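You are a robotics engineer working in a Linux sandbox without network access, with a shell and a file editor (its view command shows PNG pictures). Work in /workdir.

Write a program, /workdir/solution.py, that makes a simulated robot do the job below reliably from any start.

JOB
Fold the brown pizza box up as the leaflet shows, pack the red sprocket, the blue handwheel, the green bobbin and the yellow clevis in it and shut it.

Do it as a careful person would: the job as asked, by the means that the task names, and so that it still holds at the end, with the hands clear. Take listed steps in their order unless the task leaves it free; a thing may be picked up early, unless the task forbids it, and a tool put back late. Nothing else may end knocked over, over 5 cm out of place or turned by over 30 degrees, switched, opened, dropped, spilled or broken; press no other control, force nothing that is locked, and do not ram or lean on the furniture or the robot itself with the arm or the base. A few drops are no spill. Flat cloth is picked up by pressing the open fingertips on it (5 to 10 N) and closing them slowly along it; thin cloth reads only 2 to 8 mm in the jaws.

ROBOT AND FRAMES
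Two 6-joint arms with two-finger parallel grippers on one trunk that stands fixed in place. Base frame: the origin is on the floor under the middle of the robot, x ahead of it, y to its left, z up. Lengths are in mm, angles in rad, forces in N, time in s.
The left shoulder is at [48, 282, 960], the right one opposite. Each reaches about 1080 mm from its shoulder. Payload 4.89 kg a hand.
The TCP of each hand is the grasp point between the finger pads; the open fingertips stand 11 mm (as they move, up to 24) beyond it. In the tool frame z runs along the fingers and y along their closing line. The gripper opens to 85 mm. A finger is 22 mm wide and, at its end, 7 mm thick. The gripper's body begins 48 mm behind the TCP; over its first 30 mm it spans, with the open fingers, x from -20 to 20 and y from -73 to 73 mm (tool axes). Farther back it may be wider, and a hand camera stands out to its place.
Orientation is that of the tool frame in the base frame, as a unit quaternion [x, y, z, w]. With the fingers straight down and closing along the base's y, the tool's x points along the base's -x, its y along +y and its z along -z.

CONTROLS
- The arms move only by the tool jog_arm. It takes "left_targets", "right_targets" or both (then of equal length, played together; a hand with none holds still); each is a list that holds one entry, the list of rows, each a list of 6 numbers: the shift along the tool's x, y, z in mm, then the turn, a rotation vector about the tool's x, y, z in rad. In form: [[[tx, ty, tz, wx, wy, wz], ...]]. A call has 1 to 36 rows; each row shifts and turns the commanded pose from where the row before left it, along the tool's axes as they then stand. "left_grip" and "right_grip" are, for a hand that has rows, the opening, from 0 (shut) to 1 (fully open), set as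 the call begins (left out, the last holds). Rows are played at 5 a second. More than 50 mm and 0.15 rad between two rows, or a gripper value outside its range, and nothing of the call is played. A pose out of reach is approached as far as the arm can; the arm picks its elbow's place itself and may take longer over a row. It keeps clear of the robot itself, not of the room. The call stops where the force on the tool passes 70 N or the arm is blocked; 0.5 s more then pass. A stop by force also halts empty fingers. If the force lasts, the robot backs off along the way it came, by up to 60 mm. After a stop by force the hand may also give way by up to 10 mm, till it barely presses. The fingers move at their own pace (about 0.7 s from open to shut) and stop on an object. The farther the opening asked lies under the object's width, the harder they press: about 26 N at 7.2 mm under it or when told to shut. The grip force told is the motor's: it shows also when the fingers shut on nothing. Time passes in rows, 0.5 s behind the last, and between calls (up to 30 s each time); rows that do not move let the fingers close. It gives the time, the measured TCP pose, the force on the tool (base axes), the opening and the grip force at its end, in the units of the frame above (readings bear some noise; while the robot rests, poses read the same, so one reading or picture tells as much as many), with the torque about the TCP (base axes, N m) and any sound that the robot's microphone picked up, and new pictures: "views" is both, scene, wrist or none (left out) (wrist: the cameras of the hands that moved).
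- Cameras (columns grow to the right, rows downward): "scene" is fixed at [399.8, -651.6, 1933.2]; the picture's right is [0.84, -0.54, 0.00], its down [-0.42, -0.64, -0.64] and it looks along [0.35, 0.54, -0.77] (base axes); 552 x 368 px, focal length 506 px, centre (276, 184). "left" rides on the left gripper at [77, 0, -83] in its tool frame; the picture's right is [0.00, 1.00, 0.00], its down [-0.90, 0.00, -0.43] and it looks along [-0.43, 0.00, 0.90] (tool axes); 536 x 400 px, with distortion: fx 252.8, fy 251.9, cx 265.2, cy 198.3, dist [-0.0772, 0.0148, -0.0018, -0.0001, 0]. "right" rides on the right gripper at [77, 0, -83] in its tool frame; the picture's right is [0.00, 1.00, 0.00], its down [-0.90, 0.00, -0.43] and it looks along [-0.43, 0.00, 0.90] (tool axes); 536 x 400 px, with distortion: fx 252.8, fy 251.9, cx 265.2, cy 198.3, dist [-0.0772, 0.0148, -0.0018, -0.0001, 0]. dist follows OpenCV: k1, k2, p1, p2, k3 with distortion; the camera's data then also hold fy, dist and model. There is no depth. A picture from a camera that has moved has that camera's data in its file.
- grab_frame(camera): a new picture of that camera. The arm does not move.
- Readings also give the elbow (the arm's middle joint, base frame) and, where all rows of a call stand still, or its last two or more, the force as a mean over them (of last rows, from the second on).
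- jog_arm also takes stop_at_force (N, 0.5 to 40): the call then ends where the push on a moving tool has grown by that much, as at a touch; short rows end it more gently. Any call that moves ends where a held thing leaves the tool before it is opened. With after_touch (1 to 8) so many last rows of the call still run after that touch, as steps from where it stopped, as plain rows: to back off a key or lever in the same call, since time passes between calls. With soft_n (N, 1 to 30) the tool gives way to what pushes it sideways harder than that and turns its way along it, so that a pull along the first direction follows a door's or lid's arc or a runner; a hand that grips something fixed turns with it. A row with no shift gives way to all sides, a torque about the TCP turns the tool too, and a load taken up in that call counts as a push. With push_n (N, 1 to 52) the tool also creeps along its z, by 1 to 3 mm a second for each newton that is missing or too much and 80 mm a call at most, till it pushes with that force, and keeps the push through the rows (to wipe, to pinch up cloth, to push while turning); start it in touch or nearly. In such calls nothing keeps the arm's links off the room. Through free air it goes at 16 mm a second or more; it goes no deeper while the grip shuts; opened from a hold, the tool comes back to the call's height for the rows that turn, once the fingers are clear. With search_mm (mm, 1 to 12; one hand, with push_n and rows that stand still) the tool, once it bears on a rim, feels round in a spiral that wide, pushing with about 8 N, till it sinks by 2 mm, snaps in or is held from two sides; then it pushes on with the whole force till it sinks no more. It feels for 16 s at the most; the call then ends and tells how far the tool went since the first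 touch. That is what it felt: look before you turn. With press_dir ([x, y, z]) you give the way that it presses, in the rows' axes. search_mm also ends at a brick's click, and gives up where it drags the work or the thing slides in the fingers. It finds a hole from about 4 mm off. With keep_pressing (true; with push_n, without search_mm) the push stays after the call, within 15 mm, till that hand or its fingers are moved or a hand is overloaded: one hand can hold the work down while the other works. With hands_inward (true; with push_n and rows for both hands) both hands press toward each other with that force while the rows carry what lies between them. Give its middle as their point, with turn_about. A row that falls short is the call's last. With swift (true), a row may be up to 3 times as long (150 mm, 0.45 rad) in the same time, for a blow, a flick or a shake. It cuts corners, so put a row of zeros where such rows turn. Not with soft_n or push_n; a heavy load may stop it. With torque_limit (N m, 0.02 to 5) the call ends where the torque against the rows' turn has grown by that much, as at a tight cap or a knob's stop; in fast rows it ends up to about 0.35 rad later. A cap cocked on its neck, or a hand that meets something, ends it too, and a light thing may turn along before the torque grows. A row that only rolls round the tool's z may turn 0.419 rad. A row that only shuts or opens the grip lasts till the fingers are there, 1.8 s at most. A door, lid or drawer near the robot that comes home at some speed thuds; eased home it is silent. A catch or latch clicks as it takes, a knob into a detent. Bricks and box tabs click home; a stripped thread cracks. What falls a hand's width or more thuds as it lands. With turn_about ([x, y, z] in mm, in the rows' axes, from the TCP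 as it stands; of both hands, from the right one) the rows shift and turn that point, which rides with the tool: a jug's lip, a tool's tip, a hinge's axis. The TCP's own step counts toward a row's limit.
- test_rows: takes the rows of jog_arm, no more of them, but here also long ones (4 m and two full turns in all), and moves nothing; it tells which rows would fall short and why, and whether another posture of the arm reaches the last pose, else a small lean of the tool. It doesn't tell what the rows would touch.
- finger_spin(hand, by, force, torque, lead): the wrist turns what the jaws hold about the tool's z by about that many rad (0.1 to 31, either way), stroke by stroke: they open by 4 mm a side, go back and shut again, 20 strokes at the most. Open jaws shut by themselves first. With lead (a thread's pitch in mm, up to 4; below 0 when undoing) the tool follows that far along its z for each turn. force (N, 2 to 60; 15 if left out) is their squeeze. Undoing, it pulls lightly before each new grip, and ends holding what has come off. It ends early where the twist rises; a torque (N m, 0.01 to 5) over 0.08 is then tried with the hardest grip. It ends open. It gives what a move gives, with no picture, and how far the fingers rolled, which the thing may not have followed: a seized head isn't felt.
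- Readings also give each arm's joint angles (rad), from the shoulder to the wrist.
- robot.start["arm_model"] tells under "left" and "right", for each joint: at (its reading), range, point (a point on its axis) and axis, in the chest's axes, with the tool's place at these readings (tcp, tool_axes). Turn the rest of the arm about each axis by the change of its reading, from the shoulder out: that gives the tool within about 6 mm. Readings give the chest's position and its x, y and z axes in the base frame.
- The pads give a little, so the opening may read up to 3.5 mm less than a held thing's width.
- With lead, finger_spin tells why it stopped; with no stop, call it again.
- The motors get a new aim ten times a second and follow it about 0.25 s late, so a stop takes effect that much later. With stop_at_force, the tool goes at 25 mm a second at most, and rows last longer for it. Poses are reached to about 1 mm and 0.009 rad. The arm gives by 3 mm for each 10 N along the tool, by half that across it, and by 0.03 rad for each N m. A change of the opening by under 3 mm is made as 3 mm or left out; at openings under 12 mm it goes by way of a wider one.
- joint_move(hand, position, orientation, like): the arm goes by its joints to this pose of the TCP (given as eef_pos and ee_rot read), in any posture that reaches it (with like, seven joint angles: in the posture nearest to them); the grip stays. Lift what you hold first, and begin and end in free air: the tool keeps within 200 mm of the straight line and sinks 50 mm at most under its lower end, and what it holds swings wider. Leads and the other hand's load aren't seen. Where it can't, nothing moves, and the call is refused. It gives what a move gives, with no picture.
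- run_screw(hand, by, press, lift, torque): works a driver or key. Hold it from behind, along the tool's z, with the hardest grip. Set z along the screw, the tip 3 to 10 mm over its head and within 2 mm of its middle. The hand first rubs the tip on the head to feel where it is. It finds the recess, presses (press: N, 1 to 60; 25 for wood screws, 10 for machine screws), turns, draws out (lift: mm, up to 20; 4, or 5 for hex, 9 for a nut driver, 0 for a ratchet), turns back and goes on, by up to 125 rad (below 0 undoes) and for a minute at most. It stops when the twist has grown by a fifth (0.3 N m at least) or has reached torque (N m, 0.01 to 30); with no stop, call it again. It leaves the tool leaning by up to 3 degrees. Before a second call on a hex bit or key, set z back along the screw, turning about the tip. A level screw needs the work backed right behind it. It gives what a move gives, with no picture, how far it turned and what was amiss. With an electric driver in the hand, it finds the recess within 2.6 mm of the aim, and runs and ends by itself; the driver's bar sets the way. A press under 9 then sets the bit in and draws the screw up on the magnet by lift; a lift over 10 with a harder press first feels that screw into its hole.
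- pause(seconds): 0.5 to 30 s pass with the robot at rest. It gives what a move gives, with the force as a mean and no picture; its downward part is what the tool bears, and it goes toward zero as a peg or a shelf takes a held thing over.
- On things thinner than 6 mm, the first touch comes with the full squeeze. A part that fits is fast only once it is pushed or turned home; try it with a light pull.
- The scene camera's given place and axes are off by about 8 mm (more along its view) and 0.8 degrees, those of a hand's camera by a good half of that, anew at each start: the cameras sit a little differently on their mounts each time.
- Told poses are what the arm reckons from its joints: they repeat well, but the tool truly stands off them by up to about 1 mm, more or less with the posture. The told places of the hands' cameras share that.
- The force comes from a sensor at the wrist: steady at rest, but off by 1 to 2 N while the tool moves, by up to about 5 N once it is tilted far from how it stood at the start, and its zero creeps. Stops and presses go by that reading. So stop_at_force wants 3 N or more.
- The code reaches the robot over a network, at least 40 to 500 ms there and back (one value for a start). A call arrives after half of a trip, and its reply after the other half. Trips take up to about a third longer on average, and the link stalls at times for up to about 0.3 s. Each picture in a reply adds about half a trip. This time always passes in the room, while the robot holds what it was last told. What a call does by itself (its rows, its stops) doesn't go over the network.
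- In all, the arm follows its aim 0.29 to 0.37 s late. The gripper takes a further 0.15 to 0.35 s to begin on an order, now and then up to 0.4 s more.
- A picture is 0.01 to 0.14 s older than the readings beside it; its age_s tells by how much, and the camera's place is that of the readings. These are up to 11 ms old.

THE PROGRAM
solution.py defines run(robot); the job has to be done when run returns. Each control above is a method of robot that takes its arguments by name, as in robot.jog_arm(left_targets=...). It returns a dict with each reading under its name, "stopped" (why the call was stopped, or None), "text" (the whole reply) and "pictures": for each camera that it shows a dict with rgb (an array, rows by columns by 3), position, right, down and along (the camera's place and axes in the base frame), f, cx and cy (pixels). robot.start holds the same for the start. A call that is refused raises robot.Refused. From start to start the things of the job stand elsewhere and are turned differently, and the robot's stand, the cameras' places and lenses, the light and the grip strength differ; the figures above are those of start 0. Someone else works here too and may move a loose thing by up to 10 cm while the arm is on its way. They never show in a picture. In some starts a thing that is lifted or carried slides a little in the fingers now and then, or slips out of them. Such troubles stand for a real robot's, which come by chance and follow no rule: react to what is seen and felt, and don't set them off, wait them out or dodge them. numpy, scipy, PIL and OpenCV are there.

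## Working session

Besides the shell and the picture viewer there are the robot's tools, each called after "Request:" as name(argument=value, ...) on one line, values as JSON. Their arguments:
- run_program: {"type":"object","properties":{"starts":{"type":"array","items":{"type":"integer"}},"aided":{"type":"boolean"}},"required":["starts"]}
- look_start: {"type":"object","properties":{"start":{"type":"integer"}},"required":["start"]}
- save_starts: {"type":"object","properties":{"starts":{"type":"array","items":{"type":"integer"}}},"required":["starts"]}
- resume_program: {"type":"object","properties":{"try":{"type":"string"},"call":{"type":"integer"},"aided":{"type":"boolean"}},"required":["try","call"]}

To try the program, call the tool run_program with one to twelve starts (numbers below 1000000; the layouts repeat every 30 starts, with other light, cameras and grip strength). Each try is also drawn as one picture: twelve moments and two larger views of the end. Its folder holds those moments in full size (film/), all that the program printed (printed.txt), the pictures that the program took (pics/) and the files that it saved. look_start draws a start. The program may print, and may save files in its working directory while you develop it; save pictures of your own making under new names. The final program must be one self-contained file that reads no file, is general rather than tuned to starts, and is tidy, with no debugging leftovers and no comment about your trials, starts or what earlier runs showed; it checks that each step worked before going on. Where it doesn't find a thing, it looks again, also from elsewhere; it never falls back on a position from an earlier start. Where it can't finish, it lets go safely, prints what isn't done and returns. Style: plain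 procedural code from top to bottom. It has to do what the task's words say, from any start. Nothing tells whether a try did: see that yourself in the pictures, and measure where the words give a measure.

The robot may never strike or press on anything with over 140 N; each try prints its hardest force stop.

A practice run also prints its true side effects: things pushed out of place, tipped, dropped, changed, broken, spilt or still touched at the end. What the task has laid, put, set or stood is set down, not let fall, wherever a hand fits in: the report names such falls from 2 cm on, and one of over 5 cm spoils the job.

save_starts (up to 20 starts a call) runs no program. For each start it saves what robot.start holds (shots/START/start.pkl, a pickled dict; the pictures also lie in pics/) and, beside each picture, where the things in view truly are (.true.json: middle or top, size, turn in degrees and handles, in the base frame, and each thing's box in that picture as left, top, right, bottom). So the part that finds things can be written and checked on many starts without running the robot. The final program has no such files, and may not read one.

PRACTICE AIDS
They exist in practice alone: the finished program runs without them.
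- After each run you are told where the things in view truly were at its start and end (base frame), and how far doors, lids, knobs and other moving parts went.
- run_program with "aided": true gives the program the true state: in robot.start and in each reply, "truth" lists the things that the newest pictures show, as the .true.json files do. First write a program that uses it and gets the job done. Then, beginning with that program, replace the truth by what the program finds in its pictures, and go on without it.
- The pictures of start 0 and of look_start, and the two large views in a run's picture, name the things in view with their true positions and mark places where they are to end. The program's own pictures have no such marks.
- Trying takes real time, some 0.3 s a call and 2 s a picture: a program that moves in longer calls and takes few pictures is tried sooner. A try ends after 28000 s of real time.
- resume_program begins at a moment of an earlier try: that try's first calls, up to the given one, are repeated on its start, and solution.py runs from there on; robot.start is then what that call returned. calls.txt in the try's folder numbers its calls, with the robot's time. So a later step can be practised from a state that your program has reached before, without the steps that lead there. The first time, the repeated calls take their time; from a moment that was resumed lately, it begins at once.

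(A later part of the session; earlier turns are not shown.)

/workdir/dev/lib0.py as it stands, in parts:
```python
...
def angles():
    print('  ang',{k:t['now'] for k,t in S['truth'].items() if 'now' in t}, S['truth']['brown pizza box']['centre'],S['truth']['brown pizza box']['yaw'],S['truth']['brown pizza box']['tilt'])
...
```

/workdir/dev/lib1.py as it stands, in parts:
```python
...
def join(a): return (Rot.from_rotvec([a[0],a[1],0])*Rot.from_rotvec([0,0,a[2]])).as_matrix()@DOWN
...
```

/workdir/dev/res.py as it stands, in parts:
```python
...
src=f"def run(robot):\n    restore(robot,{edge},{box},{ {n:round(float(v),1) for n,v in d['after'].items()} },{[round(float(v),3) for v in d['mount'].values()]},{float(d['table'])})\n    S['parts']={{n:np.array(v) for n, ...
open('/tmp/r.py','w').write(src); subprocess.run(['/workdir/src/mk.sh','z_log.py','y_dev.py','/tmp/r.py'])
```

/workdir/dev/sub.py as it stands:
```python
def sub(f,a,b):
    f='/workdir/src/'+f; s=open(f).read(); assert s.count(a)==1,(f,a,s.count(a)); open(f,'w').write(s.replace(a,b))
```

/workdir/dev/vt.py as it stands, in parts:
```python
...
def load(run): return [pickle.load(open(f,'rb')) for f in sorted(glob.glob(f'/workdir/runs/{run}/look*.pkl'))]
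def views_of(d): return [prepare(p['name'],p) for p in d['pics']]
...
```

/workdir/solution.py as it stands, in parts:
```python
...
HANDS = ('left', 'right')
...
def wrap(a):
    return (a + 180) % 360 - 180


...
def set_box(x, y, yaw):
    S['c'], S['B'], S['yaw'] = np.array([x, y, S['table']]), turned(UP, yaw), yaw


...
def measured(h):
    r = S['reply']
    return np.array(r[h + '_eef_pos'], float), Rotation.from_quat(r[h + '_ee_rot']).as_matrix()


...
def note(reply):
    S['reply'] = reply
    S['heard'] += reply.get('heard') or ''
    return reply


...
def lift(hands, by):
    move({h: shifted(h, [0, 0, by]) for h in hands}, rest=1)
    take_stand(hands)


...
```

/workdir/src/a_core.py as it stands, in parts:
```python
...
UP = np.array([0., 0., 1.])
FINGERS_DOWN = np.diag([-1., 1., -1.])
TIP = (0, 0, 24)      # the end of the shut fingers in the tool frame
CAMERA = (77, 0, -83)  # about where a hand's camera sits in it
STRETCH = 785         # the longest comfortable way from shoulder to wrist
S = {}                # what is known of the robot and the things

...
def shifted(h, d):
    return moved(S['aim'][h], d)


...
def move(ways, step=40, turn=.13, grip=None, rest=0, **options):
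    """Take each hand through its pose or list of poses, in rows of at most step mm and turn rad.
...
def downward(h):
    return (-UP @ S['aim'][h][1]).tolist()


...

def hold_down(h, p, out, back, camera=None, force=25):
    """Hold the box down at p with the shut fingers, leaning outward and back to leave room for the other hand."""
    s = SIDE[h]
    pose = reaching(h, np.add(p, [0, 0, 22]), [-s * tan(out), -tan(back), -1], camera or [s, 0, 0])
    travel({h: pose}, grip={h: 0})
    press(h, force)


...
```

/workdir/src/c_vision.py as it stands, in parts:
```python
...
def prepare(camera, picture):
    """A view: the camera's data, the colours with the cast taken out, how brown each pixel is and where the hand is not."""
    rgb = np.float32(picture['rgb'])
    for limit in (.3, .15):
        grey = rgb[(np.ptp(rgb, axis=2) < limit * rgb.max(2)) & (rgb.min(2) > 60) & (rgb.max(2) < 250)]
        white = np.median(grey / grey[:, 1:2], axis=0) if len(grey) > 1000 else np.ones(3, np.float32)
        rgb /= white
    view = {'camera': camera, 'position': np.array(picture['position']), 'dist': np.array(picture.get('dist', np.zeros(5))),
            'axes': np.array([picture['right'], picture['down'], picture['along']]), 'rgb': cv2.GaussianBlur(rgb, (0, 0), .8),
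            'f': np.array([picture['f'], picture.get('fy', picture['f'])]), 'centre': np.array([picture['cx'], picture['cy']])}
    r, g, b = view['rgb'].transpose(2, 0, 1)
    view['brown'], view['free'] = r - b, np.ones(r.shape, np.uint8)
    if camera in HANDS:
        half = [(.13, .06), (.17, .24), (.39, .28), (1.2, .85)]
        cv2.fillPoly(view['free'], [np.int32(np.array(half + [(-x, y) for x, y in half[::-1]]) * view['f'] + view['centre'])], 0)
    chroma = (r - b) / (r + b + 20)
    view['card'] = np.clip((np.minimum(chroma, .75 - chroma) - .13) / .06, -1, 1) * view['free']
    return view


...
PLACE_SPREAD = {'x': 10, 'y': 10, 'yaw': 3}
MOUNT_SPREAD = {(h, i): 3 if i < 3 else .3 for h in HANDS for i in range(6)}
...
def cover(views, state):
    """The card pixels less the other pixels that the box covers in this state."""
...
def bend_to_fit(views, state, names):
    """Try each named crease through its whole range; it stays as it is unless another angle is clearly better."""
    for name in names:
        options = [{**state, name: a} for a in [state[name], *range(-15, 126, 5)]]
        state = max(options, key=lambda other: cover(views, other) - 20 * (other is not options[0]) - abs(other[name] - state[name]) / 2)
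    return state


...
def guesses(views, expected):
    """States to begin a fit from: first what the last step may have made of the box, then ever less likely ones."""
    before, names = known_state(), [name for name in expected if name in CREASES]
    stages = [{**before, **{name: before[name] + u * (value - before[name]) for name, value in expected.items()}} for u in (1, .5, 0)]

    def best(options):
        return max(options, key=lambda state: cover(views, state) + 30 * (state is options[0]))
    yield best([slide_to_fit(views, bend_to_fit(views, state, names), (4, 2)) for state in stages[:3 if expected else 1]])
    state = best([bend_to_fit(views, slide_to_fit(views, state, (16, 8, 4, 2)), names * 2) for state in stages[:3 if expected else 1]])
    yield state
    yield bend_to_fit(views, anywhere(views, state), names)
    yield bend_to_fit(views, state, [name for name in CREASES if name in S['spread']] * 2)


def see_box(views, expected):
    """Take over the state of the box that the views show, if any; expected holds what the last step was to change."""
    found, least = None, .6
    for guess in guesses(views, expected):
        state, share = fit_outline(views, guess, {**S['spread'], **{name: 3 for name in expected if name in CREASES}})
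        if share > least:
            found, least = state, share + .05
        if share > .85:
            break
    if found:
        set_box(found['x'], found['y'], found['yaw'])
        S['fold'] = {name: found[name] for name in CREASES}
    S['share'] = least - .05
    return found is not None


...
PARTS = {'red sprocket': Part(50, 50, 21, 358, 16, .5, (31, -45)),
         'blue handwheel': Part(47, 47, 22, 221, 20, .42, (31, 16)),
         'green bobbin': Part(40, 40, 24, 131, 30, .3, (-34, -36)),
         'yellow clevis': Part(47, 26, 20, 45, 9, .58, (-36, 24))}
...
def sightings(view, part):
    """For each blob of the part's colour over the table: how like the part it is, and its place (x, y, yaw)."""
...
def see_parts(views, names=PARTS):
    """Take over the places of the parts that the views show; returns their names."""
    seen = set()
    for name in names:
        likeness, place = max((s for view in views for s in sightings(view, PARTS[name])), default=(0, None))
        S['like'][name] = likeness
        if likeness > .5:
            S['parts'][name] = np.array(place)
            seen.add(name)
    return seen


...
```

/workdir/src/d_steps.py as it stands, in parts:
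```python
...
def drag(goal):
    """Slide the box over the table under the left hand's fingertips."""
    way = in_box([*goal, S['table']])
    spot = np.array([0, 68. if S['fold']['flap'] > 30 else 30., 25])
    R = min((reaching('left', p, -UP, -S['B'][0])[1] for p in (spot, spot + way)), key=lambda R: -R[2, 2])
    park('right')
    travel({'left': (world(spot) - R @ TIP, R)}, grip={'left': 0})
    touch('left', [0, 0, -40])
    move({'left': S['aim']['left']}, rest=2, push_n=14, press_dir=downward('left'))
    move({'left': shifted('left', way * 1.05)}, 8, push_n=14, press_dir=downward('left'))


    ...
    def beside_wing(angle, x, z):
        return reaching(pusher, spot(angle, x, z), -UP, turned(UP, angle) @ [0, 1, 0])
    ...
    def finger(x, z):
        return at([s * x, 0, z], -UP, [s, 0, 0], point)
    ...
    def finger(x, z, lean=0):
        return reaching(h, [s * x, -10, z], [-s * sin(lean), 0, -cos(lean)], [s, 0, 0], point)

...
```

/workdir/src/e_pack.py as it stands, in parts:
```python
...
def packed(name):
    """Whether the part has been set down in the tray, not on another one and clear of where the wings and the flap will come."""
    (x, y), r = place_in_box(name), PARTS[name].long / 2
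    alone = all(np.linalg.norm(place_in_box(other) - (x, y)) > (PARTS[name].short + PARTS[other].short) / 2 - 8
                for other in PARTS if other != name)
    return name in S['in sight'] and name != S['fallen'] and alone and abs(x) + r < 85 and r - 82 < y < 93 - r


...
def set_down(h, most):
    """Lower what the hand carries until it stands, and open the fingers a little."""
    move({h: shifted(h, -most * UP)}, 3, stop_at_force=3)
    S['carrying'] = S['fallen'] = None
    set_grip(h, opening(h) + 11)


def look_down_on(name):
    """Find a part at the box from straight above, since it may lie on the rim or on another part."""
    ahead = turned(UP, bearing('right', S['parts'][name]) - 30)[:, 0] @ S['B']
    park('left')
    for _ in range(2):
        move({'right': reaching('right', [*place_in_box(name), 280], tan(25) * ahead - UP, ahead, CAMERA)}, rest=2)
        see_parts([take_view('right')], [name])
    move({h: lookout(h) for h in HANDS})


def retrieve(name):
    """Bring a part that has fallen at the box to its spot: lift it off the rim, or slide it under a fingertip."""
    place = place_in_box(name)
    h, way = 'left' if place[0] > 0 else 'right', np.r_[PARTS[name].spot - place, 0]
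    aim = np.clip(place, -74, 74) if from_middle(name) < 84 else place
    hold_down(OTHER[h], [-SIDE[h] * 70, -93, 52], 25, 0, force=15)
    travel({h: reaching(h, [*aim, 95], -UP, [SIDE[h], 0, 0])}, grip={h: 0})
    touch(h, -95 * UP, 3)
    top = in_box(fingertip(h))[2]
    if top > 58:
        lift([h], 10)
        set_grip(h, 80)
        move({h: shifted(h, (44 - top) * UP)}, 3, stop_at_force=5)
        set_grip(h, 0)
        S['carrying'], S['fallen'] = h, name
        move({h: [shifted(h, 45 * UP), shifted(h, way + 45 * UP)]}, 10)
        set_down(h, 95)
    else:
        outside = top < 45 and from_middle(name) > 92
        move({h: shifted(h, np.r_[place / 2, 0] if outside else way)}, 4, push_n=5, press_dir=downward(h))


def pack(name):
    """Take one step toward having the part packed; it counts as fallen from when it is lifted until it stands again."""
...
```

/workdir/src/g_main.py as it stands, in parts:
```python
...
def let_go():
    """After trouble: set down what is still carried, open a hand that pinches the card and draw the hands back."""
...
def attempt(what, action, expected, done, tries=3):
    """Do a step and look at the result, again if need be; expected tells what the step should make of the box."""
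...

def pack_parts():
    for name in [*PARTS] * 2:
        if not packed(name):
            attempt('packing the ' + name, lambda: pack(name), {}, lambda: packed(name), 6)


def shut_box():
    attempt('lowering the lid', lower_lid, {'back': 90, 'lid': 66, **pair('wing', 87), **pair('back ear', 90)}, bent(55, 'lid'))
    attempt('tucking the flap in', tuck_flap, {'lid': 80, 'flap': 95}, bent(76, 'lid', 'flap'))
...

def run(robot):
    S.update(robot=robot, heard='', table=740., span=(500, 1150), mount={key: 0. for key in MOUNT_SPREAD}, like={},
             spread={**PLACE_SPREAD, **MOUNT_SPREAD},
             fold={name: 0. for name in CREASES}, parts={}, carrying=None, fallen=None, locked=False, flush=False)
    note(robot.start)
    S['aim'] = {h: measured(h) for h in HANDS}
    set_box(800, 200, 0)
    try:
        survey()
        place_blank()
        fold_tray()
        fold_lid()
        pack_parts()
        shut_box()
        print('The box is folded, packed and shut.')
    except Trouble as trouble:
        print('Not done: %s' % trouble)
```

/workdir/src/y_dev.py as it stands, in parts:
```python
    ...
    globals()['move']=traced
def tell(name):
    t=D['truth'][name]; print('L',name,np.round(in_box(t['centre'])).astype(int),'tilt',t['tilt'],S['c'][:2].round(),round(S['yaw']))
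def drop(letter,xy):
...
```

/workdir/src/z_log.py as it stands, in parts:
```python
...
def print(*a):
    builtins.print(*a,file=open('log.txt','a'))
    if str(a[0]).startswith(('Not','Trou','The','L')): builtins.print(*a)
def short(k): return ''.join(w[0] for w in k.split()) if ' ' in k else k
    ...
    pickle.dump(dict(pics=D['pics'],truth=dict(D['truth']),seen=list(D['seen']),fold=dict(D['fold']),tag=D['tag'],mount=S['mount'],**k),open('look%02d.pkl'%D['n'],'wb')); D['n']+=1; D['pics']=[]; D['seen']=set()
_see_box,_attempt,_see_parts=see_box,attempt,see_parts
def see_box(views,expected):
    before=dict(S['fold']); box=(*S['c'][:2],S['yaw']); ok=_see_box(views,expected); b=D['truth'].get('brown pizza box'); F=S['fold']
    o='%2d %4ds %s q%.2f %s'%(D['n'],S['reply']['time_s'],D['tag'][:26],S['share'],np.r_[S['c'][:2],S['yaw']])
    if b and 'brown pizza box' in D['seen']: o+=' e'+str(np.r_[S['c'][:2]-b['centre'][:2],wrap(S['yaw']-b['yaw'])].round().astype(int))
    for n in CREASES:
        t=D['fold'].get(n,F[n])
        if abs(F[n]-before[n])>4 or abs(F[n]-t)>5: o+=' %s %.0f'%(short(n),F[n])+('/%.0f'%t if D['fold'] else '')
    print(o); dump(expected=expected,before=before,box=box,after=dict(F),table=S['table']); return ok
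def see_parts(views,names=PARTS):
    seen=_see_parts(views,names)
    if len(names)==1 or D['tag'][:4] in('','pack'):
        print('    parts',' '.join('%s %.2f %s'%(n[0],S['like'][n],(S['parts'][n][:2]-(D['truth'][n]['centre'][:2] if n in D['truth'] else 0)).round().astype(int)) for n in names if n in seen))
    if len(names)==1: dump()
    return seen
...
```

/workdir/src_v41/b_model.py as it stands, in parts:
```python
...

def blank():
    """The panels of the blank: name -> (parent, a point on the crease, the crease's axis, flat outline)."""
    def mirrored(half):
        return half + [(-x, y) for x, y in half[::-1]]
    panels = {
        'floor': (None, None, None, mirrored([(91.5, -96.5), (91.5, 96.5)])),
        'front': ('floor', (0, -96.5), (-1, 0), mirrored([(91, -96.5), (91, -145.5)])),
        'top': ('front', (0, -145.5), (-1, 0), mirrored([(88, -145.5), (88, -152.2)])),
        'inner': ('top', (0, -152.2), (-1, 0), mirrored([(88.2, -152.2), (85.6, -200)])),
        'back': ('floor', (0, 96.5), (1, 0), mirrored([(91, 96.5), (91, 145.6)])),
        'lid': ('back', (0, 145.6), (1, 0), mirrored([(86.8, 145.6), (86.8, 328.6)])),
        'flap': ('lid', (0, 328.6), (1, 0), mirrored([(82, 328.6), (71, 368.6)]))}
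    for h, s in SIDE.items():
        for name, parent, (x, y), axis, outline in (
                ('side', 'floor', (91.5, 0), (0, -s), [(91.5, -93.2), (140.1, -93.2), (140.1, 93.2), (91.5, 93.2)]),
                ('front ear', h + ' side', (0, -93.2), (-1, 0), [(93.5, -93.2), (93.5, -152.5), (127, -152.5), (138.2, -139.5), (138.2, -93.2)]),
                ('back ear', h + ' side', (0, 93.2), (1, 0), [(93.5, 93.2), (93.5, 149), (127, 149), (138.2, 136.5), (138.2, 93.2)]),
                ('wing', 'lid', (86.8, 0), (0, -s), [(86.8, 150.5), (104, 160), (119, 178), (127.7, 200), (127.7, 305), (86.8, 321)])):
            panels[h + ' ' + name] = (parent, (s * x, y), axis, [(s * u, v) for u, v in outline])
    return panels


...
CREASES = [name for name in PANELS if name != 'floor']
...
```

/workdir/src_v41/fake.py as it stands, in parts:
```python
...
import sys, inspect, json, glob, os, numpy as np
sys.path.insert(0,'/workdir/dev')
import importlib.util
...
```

View /tmp/a.png

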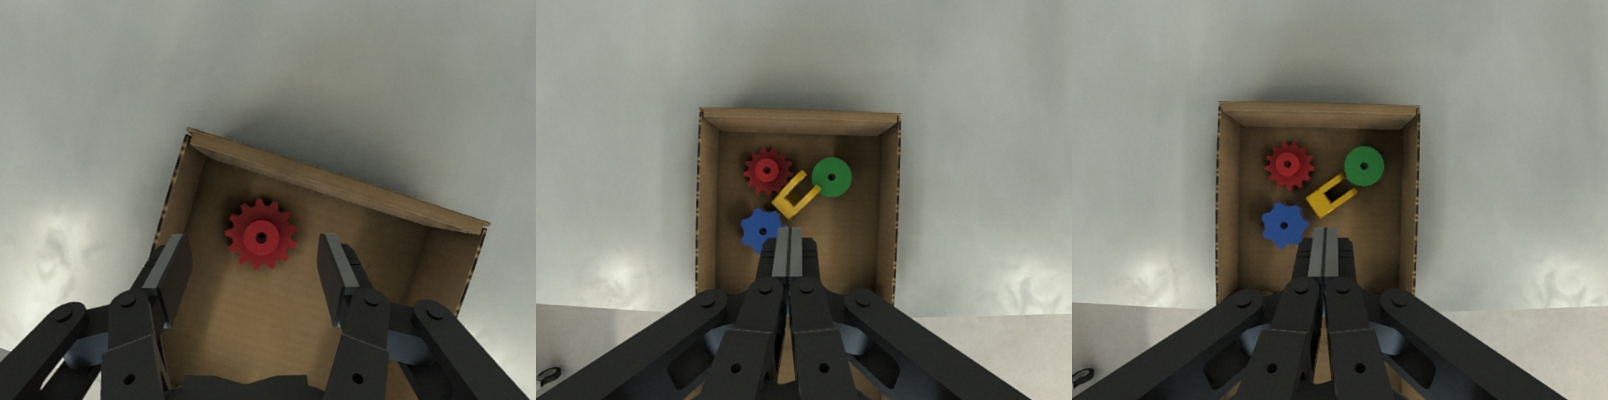

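```bash
cd /workdir && python3 - <<'E'
import sys; sys.path.insert(0,'/workdir/dev')
from sub import sub
f='e_pack.py'
sub(f,'''    """Whether the part has been set down in the tray, not on another one and clear of where the wings and the flap will come."""''',
'''    """Whether the part is seen in the tray, not on another one and clear of where the wings and the flap will come."""''')
sub(f," and name != S['fallen']","")
sub(f,"    S['fallen'] = None\n    taken","    taken")
sub(f,'''        move({h: shifted(h, np.r_[place / 2, 0] if outside else way)}, 4, push_n=5, press_dir=downward(h))
''','''        slide(h, np.r_[place / 2, 0] if outside else way, 7)
''')
sub('d_steps.py','''    move({'left': S['aim']['left']}, rest=2, push_n=14, press_dir=downward('left'))
    move({'left': shifted('left', way * 1.05)}, 8, push_n=14, press_dir=downward('left'))
''','''    slide('left', way * 1.05, 14)
''')
sub('a_core.py','''def hold_down(''','''def slide(h, way, force):
    """Press on what the fingertips touch and take it along by way (box frame)."""
    move({h: S['aim'][h]}, rest=3, push_n=force, press_dir=downward(h))
    move({h: shifted(h, way)}, 8, push_n=force, press_dir=downward(h))


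def hold_down(''')
sub('g_main.py','''lambda: packed(name), 6)
''','''lambda: packed(name), 6)
        for _ in range(2):
            if S['fallen'] == name:
                attempt('setting the %s down' % name, lambda: pack(name), {}, lambda: True)
''')
sub('g_main.py','''def pack_parts():
''','''def pack_parts():
    """Pack each part, and check them all once more; one that has fallen into the tray is set down anew."""
''')
sub('y_dev.py',"""    tell(name)
""","""    for _ in range(2):
        tell(name)
        if S['fallen'] == name: attempt('setting the %s down' % name, lambda: pack(name), {}, lambda: True)
    tell(name)
""")
E
grep -n "grab_frame" runs/049_start197/calls.txt | awk '$2>1090 && $2<1096'; python3 dev/res.py 049_start197 23 "look({}); name='yellow clevis'; S['fallen']=name
trace('retrieve',cams=('right',),hands=['right'])
pack_parts(); tell(name); print('The end')"
```

```text
439:439 1093.9 s grab_frame
440:440 1094.2 s grab_frame
23 1093s packing the green bobbin q0.98 [757.2 172.8  89.6] e[-1  0  0]
call ['439', '440']
```

Request:
resume_program(try="049_start197", call=440, aided=true)

```text
start 197: the program ran to its end; ended at 1209 s after 69 calls; force stops 0; side effects: order sprocket was dropped, not set down; red sprocket was let fall 6 cm into its place; picture: runs/050_start197/film.png
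truly, at the start (base frame, mm): brown pizza box middle [806.0, 233.0, 741.0], turned 165.0 degrees; red sprocket middle [1003.0, -400.0, 750.0], turned 153.0 degrees; brown pizza box inside top [806.0, 231.0, 743.0], turned 165.0 degrees; blue handwheel middle [1025.0, -158.0, 751.0], turned -5.0 degrees; green bobbin middle [820.0, -320.0, 752.0], turned 124.0 degrees; yellow clevis middle [827.0, -404.0, 750.0], turned -127.0 degrees; brown pizza box right back ear middle [662.0, 147.0, 741.0], turned to 0.0 degrees (shut 90.0, open 0.0); brown pizza box right side middle [694.0, 264.0, 741.0], turned to 0.0 degrees (shut 90.0, open 0.0); brown pizza box right lid wing middle [640.0, 29.0, 741.0], turned to 0.0 degrees (shut 90.0, open 0.0); brown pizza box lid flap middle [714.0, -103.0, 741.0], turned to 0.0 degrees (shut 90.0, open 0.0); brown pizza box back wall middle [774.0, 116.0, 741.0], turned to -0.0 degrees (shut 90.0, open 0.0); brown pizza box right front ear middle [726.0, 382.0, 741.0], turned to -0.0 degrees (shut 90.0, open 0.0); brown pizza box lid middle [744.0, 4.0, 741.0], turned to 0.0 degrees (shut 90.0, open 0.0)
truly, at the end (base frame, mm): brown pizza box middle [758.0, 173.0, 741.0], turned 90.0 degrees; red sprocket middle [802.0, 208.0, 753.0], turned -161.0 degrees; brown pizza box inside top [756.0, 173.0, 743.0], turned 90.0 degrees; blue handwheel middle [747.0, 206.0, 754.0], turned -110.0 degrees; green bobbin middle [790.0, 121.0, 755.0], turned -139.0 degrees; yellow clevis middle [732.0, 137.0, 753.0], turned 9.0 degrees; brown pizza box right lid wing middle [547.0, 269.0, 830.0], turned to 68.4 degrees (shut 90.0, open 0.0); brown pizza box left lid wing middle [545.0, 81.0, 830.0], turned to 68.5 degrees (shut 90.0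, open 0.0); brown pizza box left back ear middle [661.0, 109.0, 766.0], turned to 84.2 degrees (shut 90.0, open 0.0); brown pizza box right back ear middle [662.0, 238.0, 766.0], turned to 84.2 degrees (shut 90.0, open 0.0); brown pizza box left side middle [757.0, 81.0, 766.0], turned to 89.4 degrees (shut 90.0, open 0.0); brown pizza box right side middle [759.0, 265.0, 766.0], turned to 89.4 degrees (shut 90.0, open 0.0); brown pizza box lid middle [540.0, 175.0, 813.0], turned to -1.4 degrees (shut 90.0, open 0.0); brown pizza box back wall middle [640.0, 174.0, 754.0], turned to 31.4 degrees (shut 90.0, open 0.0); brown pizza box lid flap middle [464.0, 175.0, 878.0], turned to 68.6 degrees (shut 90.0, open 0.0); brown pizza box wall top middle [851.0, 172.0, 790.0], turned to 92.1 degrees (shut 90.0, open 0.0)
truly, parts that move: brown pizza box right back ear turns from 90 (shut) to 0 (open) degrees: 0 at the start, 0 to 84.3 on the way, 84.2 at the end; brown pizza box right side turns from 90 (shut) to 0 (open) degrees: 0 at the start, 0 to 89.4 on the way, 89.4 at the end; brown pizza box right lid wing turns from 90 (shut) to 0 (open) degrees: 0 at the start, 0 to 68.4 on the way, 68.4 at the end; brown pizza box lid flap turns from 90 (shut) to 0 (open) degrees: 0 at the start, 0 to 68.6 on the way, 68.6 at the end; brown pizza box back wall turns from 90 (shut) to 0 (open) degrees: -0 at the start, -0 to 32.5 on the way, 31.4 at the end; brown pizza box right front ear turns from 90 (shut) to 0 (open) degrees: -0 at the start, -0 to -0 on the way, -0 at the end; brown pizza box lid turns from 90 (shut) to 0 (open) degrees: 0 at the start, -1.4 to 0 on the way, -1.4 at the end; brown pizza box left lid wing turns from 90 (shut) to 0 (open) degrees: 68.5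 at the start, 68.5 to 68.5 on the way, 68.5 at the end
L1108 r [-71 -94  57] F[ 0 -1  2] w0  {'top': 92, 'inner': 87, 'front': 89, 'rs': 89, 'rbe': 84, 'ls': 89, 'back': 32, 'lw': 68, 'lbe': 84, 'lid': -1, 'box': [0, 0, 1, 90]} 
L1108 r [-71 -94  56] F[ 0  2 14] w0  {'box': [0, 0, 2, 90]} 
L1110 r [-71 -94  56] F[-1  2 14] w0  {} 
L1122 r [-71 -94  56] F[ 0  1 14] w0  {'box': [0, 0, 1, 90]} 
L1122 r [-70 -94  56] F[ 0  1 14] w0  {'rw': 68, 'box': [0, 0, 2, 90]} 
L1108 r [-80  60 250] F[ 0 -1  1] w0  {'back': 31, 'box': [-1, 0, 1, 90]} 
L1108 r [-80  60 250] F[0 0 0] w0  {'box': [0, -1, 2, 90]} 
L1110 r [ -5 -31  25] F[ 0 -1  2] w0  {'rfe': 90} 
L1122 r [ -5 -31  25] F[0 0 7] w0  {'box': [0, -1, 1, 90]} 
L1122 r [-36  24  25] F[ 1 -2  7] w0  {} 
L yellow clevis [-36  25  13] tilt 0 [758. 173.] 90
The end
```

```bash
cd /workdir && cut -c1-130 $(ls -d runs/*_start197 | tail -1)/log.txt | grep -v '^L' | grep -v 'parts r.* b'
```

```text
 0 1094s  q0.98 [756.7 172.7  89.7] e[0 0 0]
    parts y 0.50 [1 1]
    parts y 0.52 [1 0]
 3 1131s setting the yellow clevis  q0.97 [756.9 172.5  89.8] e[0 1 0]
    parts y 0.65 [0 0]
    parts y 0.65 [1 0]
 6 1168s setting the yellow clevis  q0.97 [757.3 173.1  89.6] e[-1  0  0]
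    parts y 0.68 [ 4 -2]
    parts y 0.60 [ 5 -3]
    parts y 0.82 [1 1]
10 1207s setting the yellow clevis  q0.98 [757.5 172.7  89.5] e[0 0 0]
The end
```

```bash
cd /workdir; for s in 31 62 93 125 160 229 262; do echo "== $s"; grep -v '^    parts' runs/041_start$s/log.txt | awk '{t=$3" "$4" "$5" "$6; sub(/ q[01]\..*/,"",t); if (t==p) print "REPEAT: " substr($0,1,150); p=t}'; grep -o 'q0\.[0-8][0-9]' runs/041_start$s/log.txt | tr '\n' ' '; tail -4 runs/041_start$s/log.txt | cut -c1-170; done; cat src/f_shut.py
```

```text
== 31
REPEAT:  4  101s sliding the box q0.98 [751.1 181.8 180.6] e[0 0 0]
REPEAT:  6  146s turning the blank q0.97 [746.8 178.3  89.8] e[-1 -1  0] lid -11/-0
33  986s lowering the lid q0.99 [762.4 175.4  89.8] e[ 0 -1  0] back 90/90 lid 64/64 lbe 90/90 lw 87/87 rbe 90/90 rw 86/87
34 1014s tucking the flap in q0.97 [766.7 175.2  90.4] e[ 1 -1  0] lid 81/80 flap 127/95
35 1038s pressing the lid home q0.95 [765.7 175.3  90.3] e[ 0 -1  0] lid 90/91 flap 92/95
The box is folded, packed and shut.
== 62
REPEAT:  4   90s sliding the box q0.98 [706.8 187.2 171.1] e[0 0 0]
REPEAT:  5  109s sliding the box q0.98 [702.4 173.7 171.4] e[-1  0  0]
32  997s lowering the lid q0.98 [747.9 171.7  89.6] e[0 0 0] back 90/90 lid 68/68 lbe 95/90 lw 86/87 rbe 95/90 rw 86/87
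33 1026s tucking the flap in q0.99 [751.9 171.2  90.4] e[0 0 0] lid 81/80 flap 127/96
34 1050s pressing the lid home q0.99 [751.6 171.3  90.4] e[0 0 0] lid 90/91 flap 92/96 lbe 95/90 rbe 95/90
The box is folded, packed and shut.
== 93
REPEAT:  4   85s sliding the box q0.98 [709.  199.4  -9.6] e[1 1 0]
REPEAT:  5  103s sliding the box q0.98 [703.2 183.3  -9.8] e[1 0 0]
REPEAT:  7  151s turning the blank q0.96 [692.9 180.   89.1] e[0 1 0] lid -12/-0
36  967s lowering the lid q0.98 [747.5 172.9  88.7] e[2 1 1] back 90/90 lid 67/67 lbe 95/90 lw 87/87 rbe 95/90 rw 87/87
37  994s tucking the flap in q0.99 [753.7 172.5  89.1] e[2 1 0] lid 82/80 flap 97/95 lbe 95/90 rbe 95/90
38 1017s pressing the lid home q0.94 [752.6 172.3  89.1] e[1 0 0] lid 90/91 flap 92/95 lbe 95/90 rbe 95/90
The box is folded, packed and shut.
== 125
REPEAT:  4  100s sliding the box q0.97 [713.4 185.4  42.3] e[-1  0  0]
REPEAT:  5  122s sliding the box q0.97 [702.5 172.1  41.7] e[-1  1  0]
33 1041s lowering the lid q0.98 [747.1 172.3  91.1] e[0 0 0] back 90/90 lid 68/68 lbe 95/90 lw 86/88 rbe 95/90 rw 86/88
34 1070s tucking the flap in q0.99 [751.4 172.6  91.8] e[0 1 1] lid 81/80 flap 127/95 lbe 95/90 rbe 95/90
35 1097s pressing the lid home q0.99 [750.1 172.6  91.8] e[-1  1  1] lid 90/91 flap 92/95 lbe 95/90 rbe 95/90
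The box is folded, packed and shut.
== 160
REPEAT:  4   98s sliding the box q0.98 [761.8 174.6 181.6] e[0 0 0]
REPEAT:  5  118s sliding the box q0.98 [752.2 186.8 181.9] e[0 0 0]
REPEAT:  7  166s turning the blank q0.96 [746.7 184.7  90. ] e[0 0 0] lid -11/0
34 1048s lowering the lid q0.99 [762.9 176.2  89.9] e[1 0 0] back 90/90 lid 68/68 lbe 95/90 lw 86/88 rbe 95/90 rw 87/88
35 1077s tucking the flap in q0.99 [767.8 176.4  90.5] e[1 0 0] lid 81/81 flap 127/96
36 1103s pressing the lid home q0.99 [767.  176.2  90.5] e[0 0 0] lid 90/90 flap 92/96 lbe 95/90 rbe 95/90
The box is folded, packed and shut.
== 229
REPEAT:  4   87s sliding the box q0.98 [719.9 165.7 -10.6] e[ 0 -1  0]
REPEAT:  5  106s sliding the box q0.98 [703.7 169.  -11.3] e[ 0 -1  0]
REPEAT:  7  155s turning the blank q0.97 [691.2 164.9  88.9] e[-1 -1  0] lid -13/0
35 1000s lowering the lid q0.99 [746.7 170.7  89.5] e[0 0 0] back 90/90 lid 67/67 lbe 95/90 lw 87/87 rbe 95/90 rw 86/87
36 1027s tucking the flap in q0.99 [749.2 170.8  89.9] e[0 0 0] lid 81/80 flap 127/95 lbe 95/90 rbe 95/90
37 1051s pressing the lid home q0.98 [748.6 170.6  89.9] e[0 0 0] lid 90/91 flap 92/95 lbe 95/90 rbe 95/90
The box is folded, packed and shut.
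== 262
REPEAT:  4  107s sliding the box q0.98 [752.  172.5  -7.6] e[0 0 0]
REPEAT:  6  158s turning the blank q0.96 [740.9 171.3  89.3] e[-1  0  0] lid -13/-0
32 1000s lowering the lid q0.97 [757.9 173.3  89. ] e[0 0 0] back 90/90 lid 68/68 lbe 95/90 lw 86/87 rbe 95/90 rw 87/87
33 1029s tucking the flap in q0.98 [761.5 172.3  88.9] e[0 0 0] lid 82/81 flap 97/95 lbe 95/90 rbe 95/90
34 1056s pressing the lid home q0.94 [760.8 172.5  89. ] e[0 1 0] lid 90/91 flap 92/95 lbe 95/90 rbe 95/90
The box is folded, packed and shut.


# ---------------------------------------------------------------- shutting

def fingertip_corners(y, z):
    return np.array([(x, y + np.sign(y) * thick, z) for x in (-11, 11) for thick in (0, 7)])


def fork(back, lid, gap, width, depth, lean):
    """The open left hand with its inner finger on the lid's outside, depth from the lid's front, and its outer
    finger in the direction gap from there: position, rotation and the outer fingertip's corners (box frame)."""
    Q, t = folded({'back': back, 'lid': lid})['lid']
    slope = max(back + lid, 90 - lean)
    outside = np.array([0, sin(slope), -cos(slope)])
    spot = Q @ [0, PANELS['flap'][1][1], 0] + t - depth * np.array([0, cos(slope), sin(slope)])
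    y, z = unit(gap), np.array([0, -sin(lean), -cos(lean)])
    z = unit(z - y * (z @ y))
    R = np.column_stack([np.cross(y, z), y, z])
    inner = fingertip_corners(-width / 2, tip_length(width)) @ R.T
    p = spot - inner[(inner @ outside).argmin()]
    return p, R, p + fingertip_corners(width / 2, tip_length(width)) @ R.T


def lower_lid():
    """Bring the lid over the tray and lower it with both wings pushed in, so that they slide inside the sides."""
    def at_wings(back, lid, out):
        slope = back + lid
        p, R, corners = fork(back, lid, [79, -23, -19], 85, np.interp(slope, [40, 110, 122, 158], [18, 30, 32, 50]),
                             np.interp(slope, [30, 90], [15, 0]))
        x, y, z = corners[corners[:, 0].argmin()]
        return {'left': (world(p + [81.5 + out - x, 0, 0]), S['B'] @ R),
                'right': reaching('right', [-84.5 - out, y, z], [tan(15), 0, -1], [-1, 0, 0], (-11, 0, 24))}

    def both(keys):
        return {h: [at_wings(*key)[h] for key in keys] for h in HANDS}
    start = (min(S['fold']['back'] - 10, 88), S['fold']['lid'])
    hold_down('right', [-50, -93, 50], 22, 0, force=18)
    travel({'left': moved(at_wings(*start, 24)['left'], [0, 25, 0])}, 270, {'left': 85})
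    keys = [start] + [key for key in [(60, 4), (88, 12)] if sum(key) > sum(start)] + [(91, 31)]
    move({'left': through(lambda back, lid: at_wings(back, lid, 24)['left'], keys)}, 20, rest=1)
    wait(5)
    lift(['right'], 30)
    beside = at_wings(91, 31, 35)['right']
    move({'right': [shifted('right', [-70, 0, 40]), moved(beside, [-20, 0, 0]), beside]}, 25)
    move(both([(91, 31, 24), (91, 31, 0)]), 4, rest=2)
    move(both([(91, lid, 0) for lid in range(38, 69, 6)]), 6, rest=2)
    move(both([(91, 68, 16)]), 4, rest=2)


def tuck_flap():
    """With the right hand behind the box, push the flap in and lower the lid until the flap is inside the front wall."""
    def behind(y):
        return reaching('right', [-10, y, 36], [tan(5), -tan(15), -1], [0, 1, 0], (-11, 0, 11))

    def at_flap(lid, out, up=0):
        p, R, corners = fork(90, lid, [56, -36, -22], 70, 25, -2)
        x, y, _ = corners[corners[:, 1].argmax()]
        return world(p + [52 - x, 96.5 - 183 * sin(lid) - out - y, up]), S['B'] @ R
    travel({'right': behind(115), 'left': at_flap(S['fold']['lid'], 25, 25)}, grip={'right': 85, 'left': 70})
    move({'right': behind(95)}, 4)
    set_box(*world([0, -3, 0])[:2], S['yaw'])
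    move({'left': at_flap(71, 22)}, 5, rest=1)
    move({'left': at_flap(71, 0)}, 4, rest=1)
    move({'left': [at_flap(lid, 0) for lid in (75, 78, 81)]}, 3, rest=1)
    move({'left': [at_flap(81, 12, 3), at_flap(81, 12, 45)]}, 6)
    move({'right': behind(115)}, 10)


def press_lid():
    """Press the lid flush: the fingertips lie across its front edge and end on the front wall."""
    park('right')
    travel({'left': reaching('left', [0, -84, 100], -UP, [0, 1, 0])}, grip={'left': 0})
    move({'left': shifted('left', [0, 0, -52])}, 3, stop_at_force=7)
    S['flush'] = in_box(fingertip('left'))[2] < 55.5
    wait(5)
```

```bash
cd /workdir && python3 - <<'E'
import sys; sys.path.insert(0,'/workdir/dev')
from sub import sub
f='c_vision.py'
sub(f,"    S['share'] = least - .05\n","")
sub(f,"        S['like'][name] = likeness\n","")
sub(f,'''    if camera in HANDS:
        half = [(.13, .06), (.17, .24), (.39, .28), (1.2, .85)]
        cv2.fillPoly(view['free'], [np.int32(np.array(half + [(-x, y) for x, y in half[::-1]]) * view['f'] + view['centre'])], 0)
''','''    fingers = np.array(mirrored([(.13, .06), (.17, .24), (.39, .28), (1.2, .85)]))
    cv2.fillPoly(view['free'], [np.int32(fingers * view['f'] + view['centre'])], 0)
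''')
sub('b_model.py','''def blank():
    """The panels of the blank: name -> (parent, a point on the crease, the crease's axis, flat outline)."""
    def mirrored(half):
        return half + [(-x, y) for x, y in half[::-1]]
''','''def mirrored(half):
    return half + [(-x, y) for x, y in half[::-1]]


def blank():
    """The panels of the blank: name -> (parent, a point on the crease, the crease's axis, flat outline)."""
''')
s=open('src/g_main.py').read()
s=s[:s.index('def run(robot)')]+'''def give_up(trouble, undone):
    print('Stopped: %s.  Not done: %s.' % (trouble, ', '.join(undone)))
    try:
        let_go()
        lift(HANDS, 60)
    except Trouble as further:
        print('The hands could not be drawn clear: %s' % further)


def run(robot):
    S.update(robot=robot, heard='', table=740., span=(500, 1150), parts={}, carrying=None, fallen=None, locked=False, flush=False,
             fold={name: 0. for name in CREASES}, mount={key: 0. for key in MOUNT_SPREAD}, spread={**PLACE_SPREAD, **MOUNT_SPREAD})
    note(robot.start)
    S['aim'] = {h: measured(h) for h in HANDS}
    set_box(0, 0, 0)
    steps = {'finding the things': survey, 'placing the blank': place_blank, 'folding the tray': fold_tray,
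             'folding the lid': fold_lid, 'packing the parts': pack_parts, 'shutting the box': shut_box}
    for done, step in enumerate(steps.values()):
        try:
            step()
        except Trouble as trouble:
            return give_up(trouble, list(steps)[done:])
    print('The box is folded, packed and shut.')
'''
open('src/g_main.py','w').write(s)
f='z_log.py'
sub(f,"_see_box,_attempt,_see_parts=see_box,attempt,see_parts\n","""_see_box,_attempt,_see_parts,_fit=see_box,attempt,see_parts,fit_outline
def fit_outline(*a):
    r=_fit(*a); S['share']=max(S.get('share',0),r[1]); return r
""")
sub(f,"before=dict(S['fold']); box","S['share']=0; before=dict(S['fold']); box")
sub(f,"(n[0],S['like'][n],","(n[0],max(s[0] for v in views for s in sightings(v,PARTS[n])),")
sub(f,"('Not','Trou','The','L')","('Not','Trou','The','L','Stop')")
E
cat > /tmp/t0.py <<'E'
import sys; sys.path.insert(0,'dev')
from vt import *
for f in sorted(glob.glob('runs/038_*/look00.pkl')+glob.glob('runs/041_*/look00.pkl')):
    d=pickle.load(open(f,'rb')); V=views_of(d)[-2:]
    S.update(table=740.,fold={n:0. for n in CREASES},mount={k:0. for k in MOUNT_SPREAD},spread={**PLACE_SPREAD,**MOUNT_SPREAD}); set_box(0,0,0)
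    t=time.time(); ok=see_box(V,{}); b=d['truth']['brown pizza box']
    print(f[5:18],ok,np.r_[S['c'][:2]-b['centre'][:2],wrap(S['yaw']-b['yaw'])],round(time.time()-t,1))
E
python3 /tmp/t0.py; cd src; ./mk.sh; awk 'length>130 {print NR": "length}' ../solution.py | tr '\n' ' '; python3 -m pyflakes ../solution.py; wc ../solution.py
```

```text
038_start0/lo True [6.2 1.3 0.2] 1.1
038_start11/l True [ 0.7 -3.6 -0.8] 1.1
038_start23/l True [-4.1 -0.2  0.3] 1.1
038_start9/lo True [-3.4  0.3  0.3] 1.0
041_start125/ True [-3.6  2.6  0.6] 1.1
041_start160/ True [ 2.   1.8 -0. ] 1.1
041_start197/ True [-0.3 -3.9 -0.1] 1.0
041_start229/ True [ 1.9 -1.3  0.1] 1.0
041_start262/ True [-1.2  4.1  0.2] 1.0
041_start31/l True [-0.9 -5.1  0.3] 1.0
041_start62/l True [ 2.5 -5.2 -0.4] 1.1
041_start93/l True [ 0.9 -1.   0.1] 1.0
304: 145 305: 133 306: 135 453: 137 515: 134 520: 135 584: 136 684: 135 744: 135 764: 143 823: 132 1336: 131  1347  8244 59838 ../solution.py
python3.13: No module named pyflakes
```

```bash
cd /workdir && for n in 304 305 306 453 515 520 584 684 744 764 823 1336; do sed -n ${n}p solution.py; done; python3 - <<'E'
import ast,re
s=open('/workdir/solution.py').read(); t=ast.parse(s)
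for n in t.body:
    names=[n.name] if isinstance(n,(ast.FunctionDef,ast.ClassDef)) else [x.id for x in getattr(n,'targets',[]) if isinstance(x,ast.Name)]
    for k in names:
        if len(re.findall(r'\b'+k+r'\b',s))<2: print('unused',k)
E
```

```text
                ('front ear', h + ' side', (0, -93.2), (-1, 0), [(93.5, -93.2), (93.5, -152.5), (127, -152.5), (138.2, -139.5), (138.2, -93.2)]),
                ('back ear', h + ' side', (0, 93.2), (1, 0), [(93.5, 93.2), (93.5, 149), (127, 149), (138.2, 136.5), (138.2, 93.2)]),
                ('wing', 'lid', (86.8, 0), (0, -s), [(86.8, 150.5), (104, 160), (119, 178), (127.7, 200), (127.7, 305), (86.8, 321)])):
        state = max(options, key=lambda other: cover(views, other) - 20 * (other is not options[0]) - abs(other[name] - state[name]) / 2)
    stages = [{**before, **{name: before[name] + u * (value - before[name]) for name, value in expected.items()}} for u in (1, .5, 0)]
    state = best([bend_to_fit(views, slide_to_fit(views, state, (16, 8, 4, 2)), names * 2) for state in stages[:3 if expected else 1]])
        trust = np.mean(value[ring] > .3 * np.median(value[saturation < .5])) * min(1, 1.6 - 2 * abs(np.median(off[inside * mask > 0])))
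    move({'right': [shifted('right', -15 * toward), shifted('right', 30 * UP - 15 * toward), shifted('right', 30 * UP + 28 * toward)]})
    move({pusher: [beside_wing(angles[0], x, -20)] + [beside_wing(a, 132.3, -20) for a in angles] + [beside_wing(turn, 152, -20)]}, 15)
    arc = [(49 * (1 - cos(a)) + squeeze, 49 * sin(a) * (1 - a / 170)) for a, squeeze in [(10, 9), (18, 8), (28, 6), (38, 4), (50, 2), (60, 2)]]
    travel({'right': at([0, behind, 15], [tan(15), 0, -1], [0, 1, 0]), 'left': finger([115, -165, 23])}, grip={h: 0 for h in HANDS})
             fold={name: 0. for name in CREASES}, mount={key: 0. for key in MOUNT_SPREAD}, spread={**PLACE_SPREAD, **MOUNT_SPREAD})
unused run
```

```bash
cd /workdir && python3 - <<'E'
import sys; sys.path.insert(0,'/workdir/dev')
from sub import sub
f='b_model.py'
sub(f,"(-1, 0), [(93.5, -93.2), (93.5, -152.5)","(-1, 0),\n                 [(93.5, -93.2), (93.5, -152.5)")
sub(f,"(1, 0), [(93.5, 93.2), (93.5, 149)","(1, 0),\n                 [(93.5, 93.2), (93.5, 149)")
sub(f,"(0, -s), [(86.8, 150.5)","(0, -s),\n                 [(86.8, 150.5)")
sub(f,"(0, -s), [(91.5, -93.2)","(0, -s),\n                 [(91.5, -93.2)")
f='c_vision.py'
sub(f,"""        options = [{**state, name: a} for a in [state[name], *range(-15, 126, 5)]]
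        state = max(options, key=lambda other: cover(views, other) - 20 * (other is not options[0]) - abs(other[name] - state[name]) / 2)
""","""        now = state[name]
        options = [{**state, name: a} for a in [now, *range(-15, 126, 5)]]
        state = max(options, key=lambda other: cover(views, other) - 20 * (other is not options[0]) - abs(other[name] - now) / 2)
""")
sub(f,"for name, value in expected.items()}} for u in (1, .5, 0)]","for name, value in expected.items()}}\n              for u in ((1, .5, 0) if expected else (1,))]")
sub(f,"(4, 2)) for state in stages[:3 if expected else 1]])","(4, 2)) for state in stages])")
sub(f,"names * 2) for state in stages[:3 if expected else 1]])","names * 2) for state in stages])")
sub(f,"""        trust = np.mean(value[ring] > .3 * np.median(value[saturation < .5])) * min(1, 1.6 - 2 * abs(np.median(off[inside * mask > 0])))
""","""        on_light_ground = np.mean(value[ring] > .3 * np.median(value[saturation < .5]))
        trust = on_light_ground * min(1, 1.6 - 2 * abs(np.median(off[inside * mask > 0])))
""")
f='d_steps.py'
sub(f,"[shifted('right', -15 * toward), shifted('right', 30 * UP - 15 * toward), shifted('right', 30 * UP + 28 * toward)]","[shifted('right', ahead * toward + up * UP) for ahead, up in ((-15, 0), (-15, 30), (28, 30))]")
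sub(f,"""    move({pusher: [beside_wing(angles[0], x, -20)] + [beside_wing(a, 132.3, -20) for a in angles] + [beside_wing(turn, 152, -20)]}, 15)
""","""    keys = [(angles[0], x)] + [(a, 132.3) for a in angles] + [(turn, 152)]
    move({pusher: [beside_wing(*key, -20) for key in keys]}, 15)
""")
sub(f,"(1 - a / 170)) for a, squeeze in","(1 - a / 170))\n           for a, squeeze in")
sub(f,"'left': finger([115, -165, 23])}, grip=","'left': finger([115, -165, 23])},\n           grip=")
sub('g_main.py',"fold={name: 0. for name in CREASES}, mount={key: 0. for key in MOUNT_SPREAD},","fold=dict.fromkeys(CREASES, 0.), mount=dict.fromkeys(MOUNT_SPREAD, 0.),")
sub('a_core.py',"""TIP = (0, 0, 24)      #""","""TIP = (0, 0, 24)       #""")
sub('a_core.py',"""STRETCH = 785         #""","""STRETCH = 785          #""")
sub('a_core.py',"""S = {}                #""","""S = {}                 #""")
E
python3 /tmp/t0.py | head -3; cd src && ./mk.sh && awk 'length>130' ../solution.py; python3 -m py_compile ../solution.py && timeout 500 python3 fake.py 4 6 2>&1 | tail -12; ./mk.sh z_log.py
```

```text
038_start0/lo True [6.2 1.3 0.2] 1.2
038_start11/l True [ 0.7 -3.6 -0.8] 1.2
038_start23/l True [-4.1 -0.2  0.3] 1.2
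== start 4 edge 680 box [792. 170.] rows 3153
   folding the right front ear fold_ear gap 19 (809, (-7, -119, -242, 42), (0, 0, -188, 42)) l j3 0.56 err 0 jump 0.18 room 39; r j3 0.80 err 0 jump 0.24 room 23; {'l:right side': 2}
   folding the right front ear withdraw gap 9 (626, (84, -6, -94, 19), (0, -56, -58, 9)) l j3 0.51 err 0 jump 0.14 room 141; r j3 0.80 err 0 jump 0.08 room 62; 
   bending the inner wall curl_front gap 12 (866, (-45, 0, -100, 18), (-45, -6, -92, 18)) l j3 0.54 err 0 jump 0.22 room 53; r j3 0.80 err 0 jump 0.16 room 24; 
   locking the front wall lock_front gap 8 (901, (-45, 0, -100, 18), (0, 56, -58, 9)) l j3 0.60 err 0 jump 0.19 room 46; r j3 0.65 err 0 jump 0.16 room 24; 
   locking the front wall withdraw gap 10 (626, (-45, 0, -100, 18), (0, 56, -58, 9)) l j3 0.50 err 0 jump 0.10 room 85; r j3 0.51 err 0 jump 0.12 room 101; {'l:inner': -5}
== start 6 edge 584 box [745 170] rows 3205
   folding the right front ear withdraw gap 16 (626, (0, -56, -58, 9), (-6, -56, -58, 7)) l j3 0.50 err 0 jump 0.20 room 140; r j7 0.97 err 0 jump 0.08 room 62; 
   bending the inner wall curl_front gap 12 (866, (-45, 0, -100, 18), (-45, -6, -92, 18)) l j3 0.95 err 0 jump 0.22 room 53; r j7 0.89 err 0 jump 0.16 room 24; 
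   locking the front wall lock_front gap 4 (901, (-45, 0, -100, 18), (0, 56, -58, 9)) l j3 0.77 err 0 jump 0.18 room 46; r j7 0.87 err 0 jump 0.16 room 24; 
   locking the front wall withdraw gap 3 (626, (-45, -6, -92, 18), (0, 56, -58, 9)) l j7 0.97 err 0 jump 0.09 room 85; r j7 0.87 err 0 jump 0.11 room 103; {'l:inner': -7}
```

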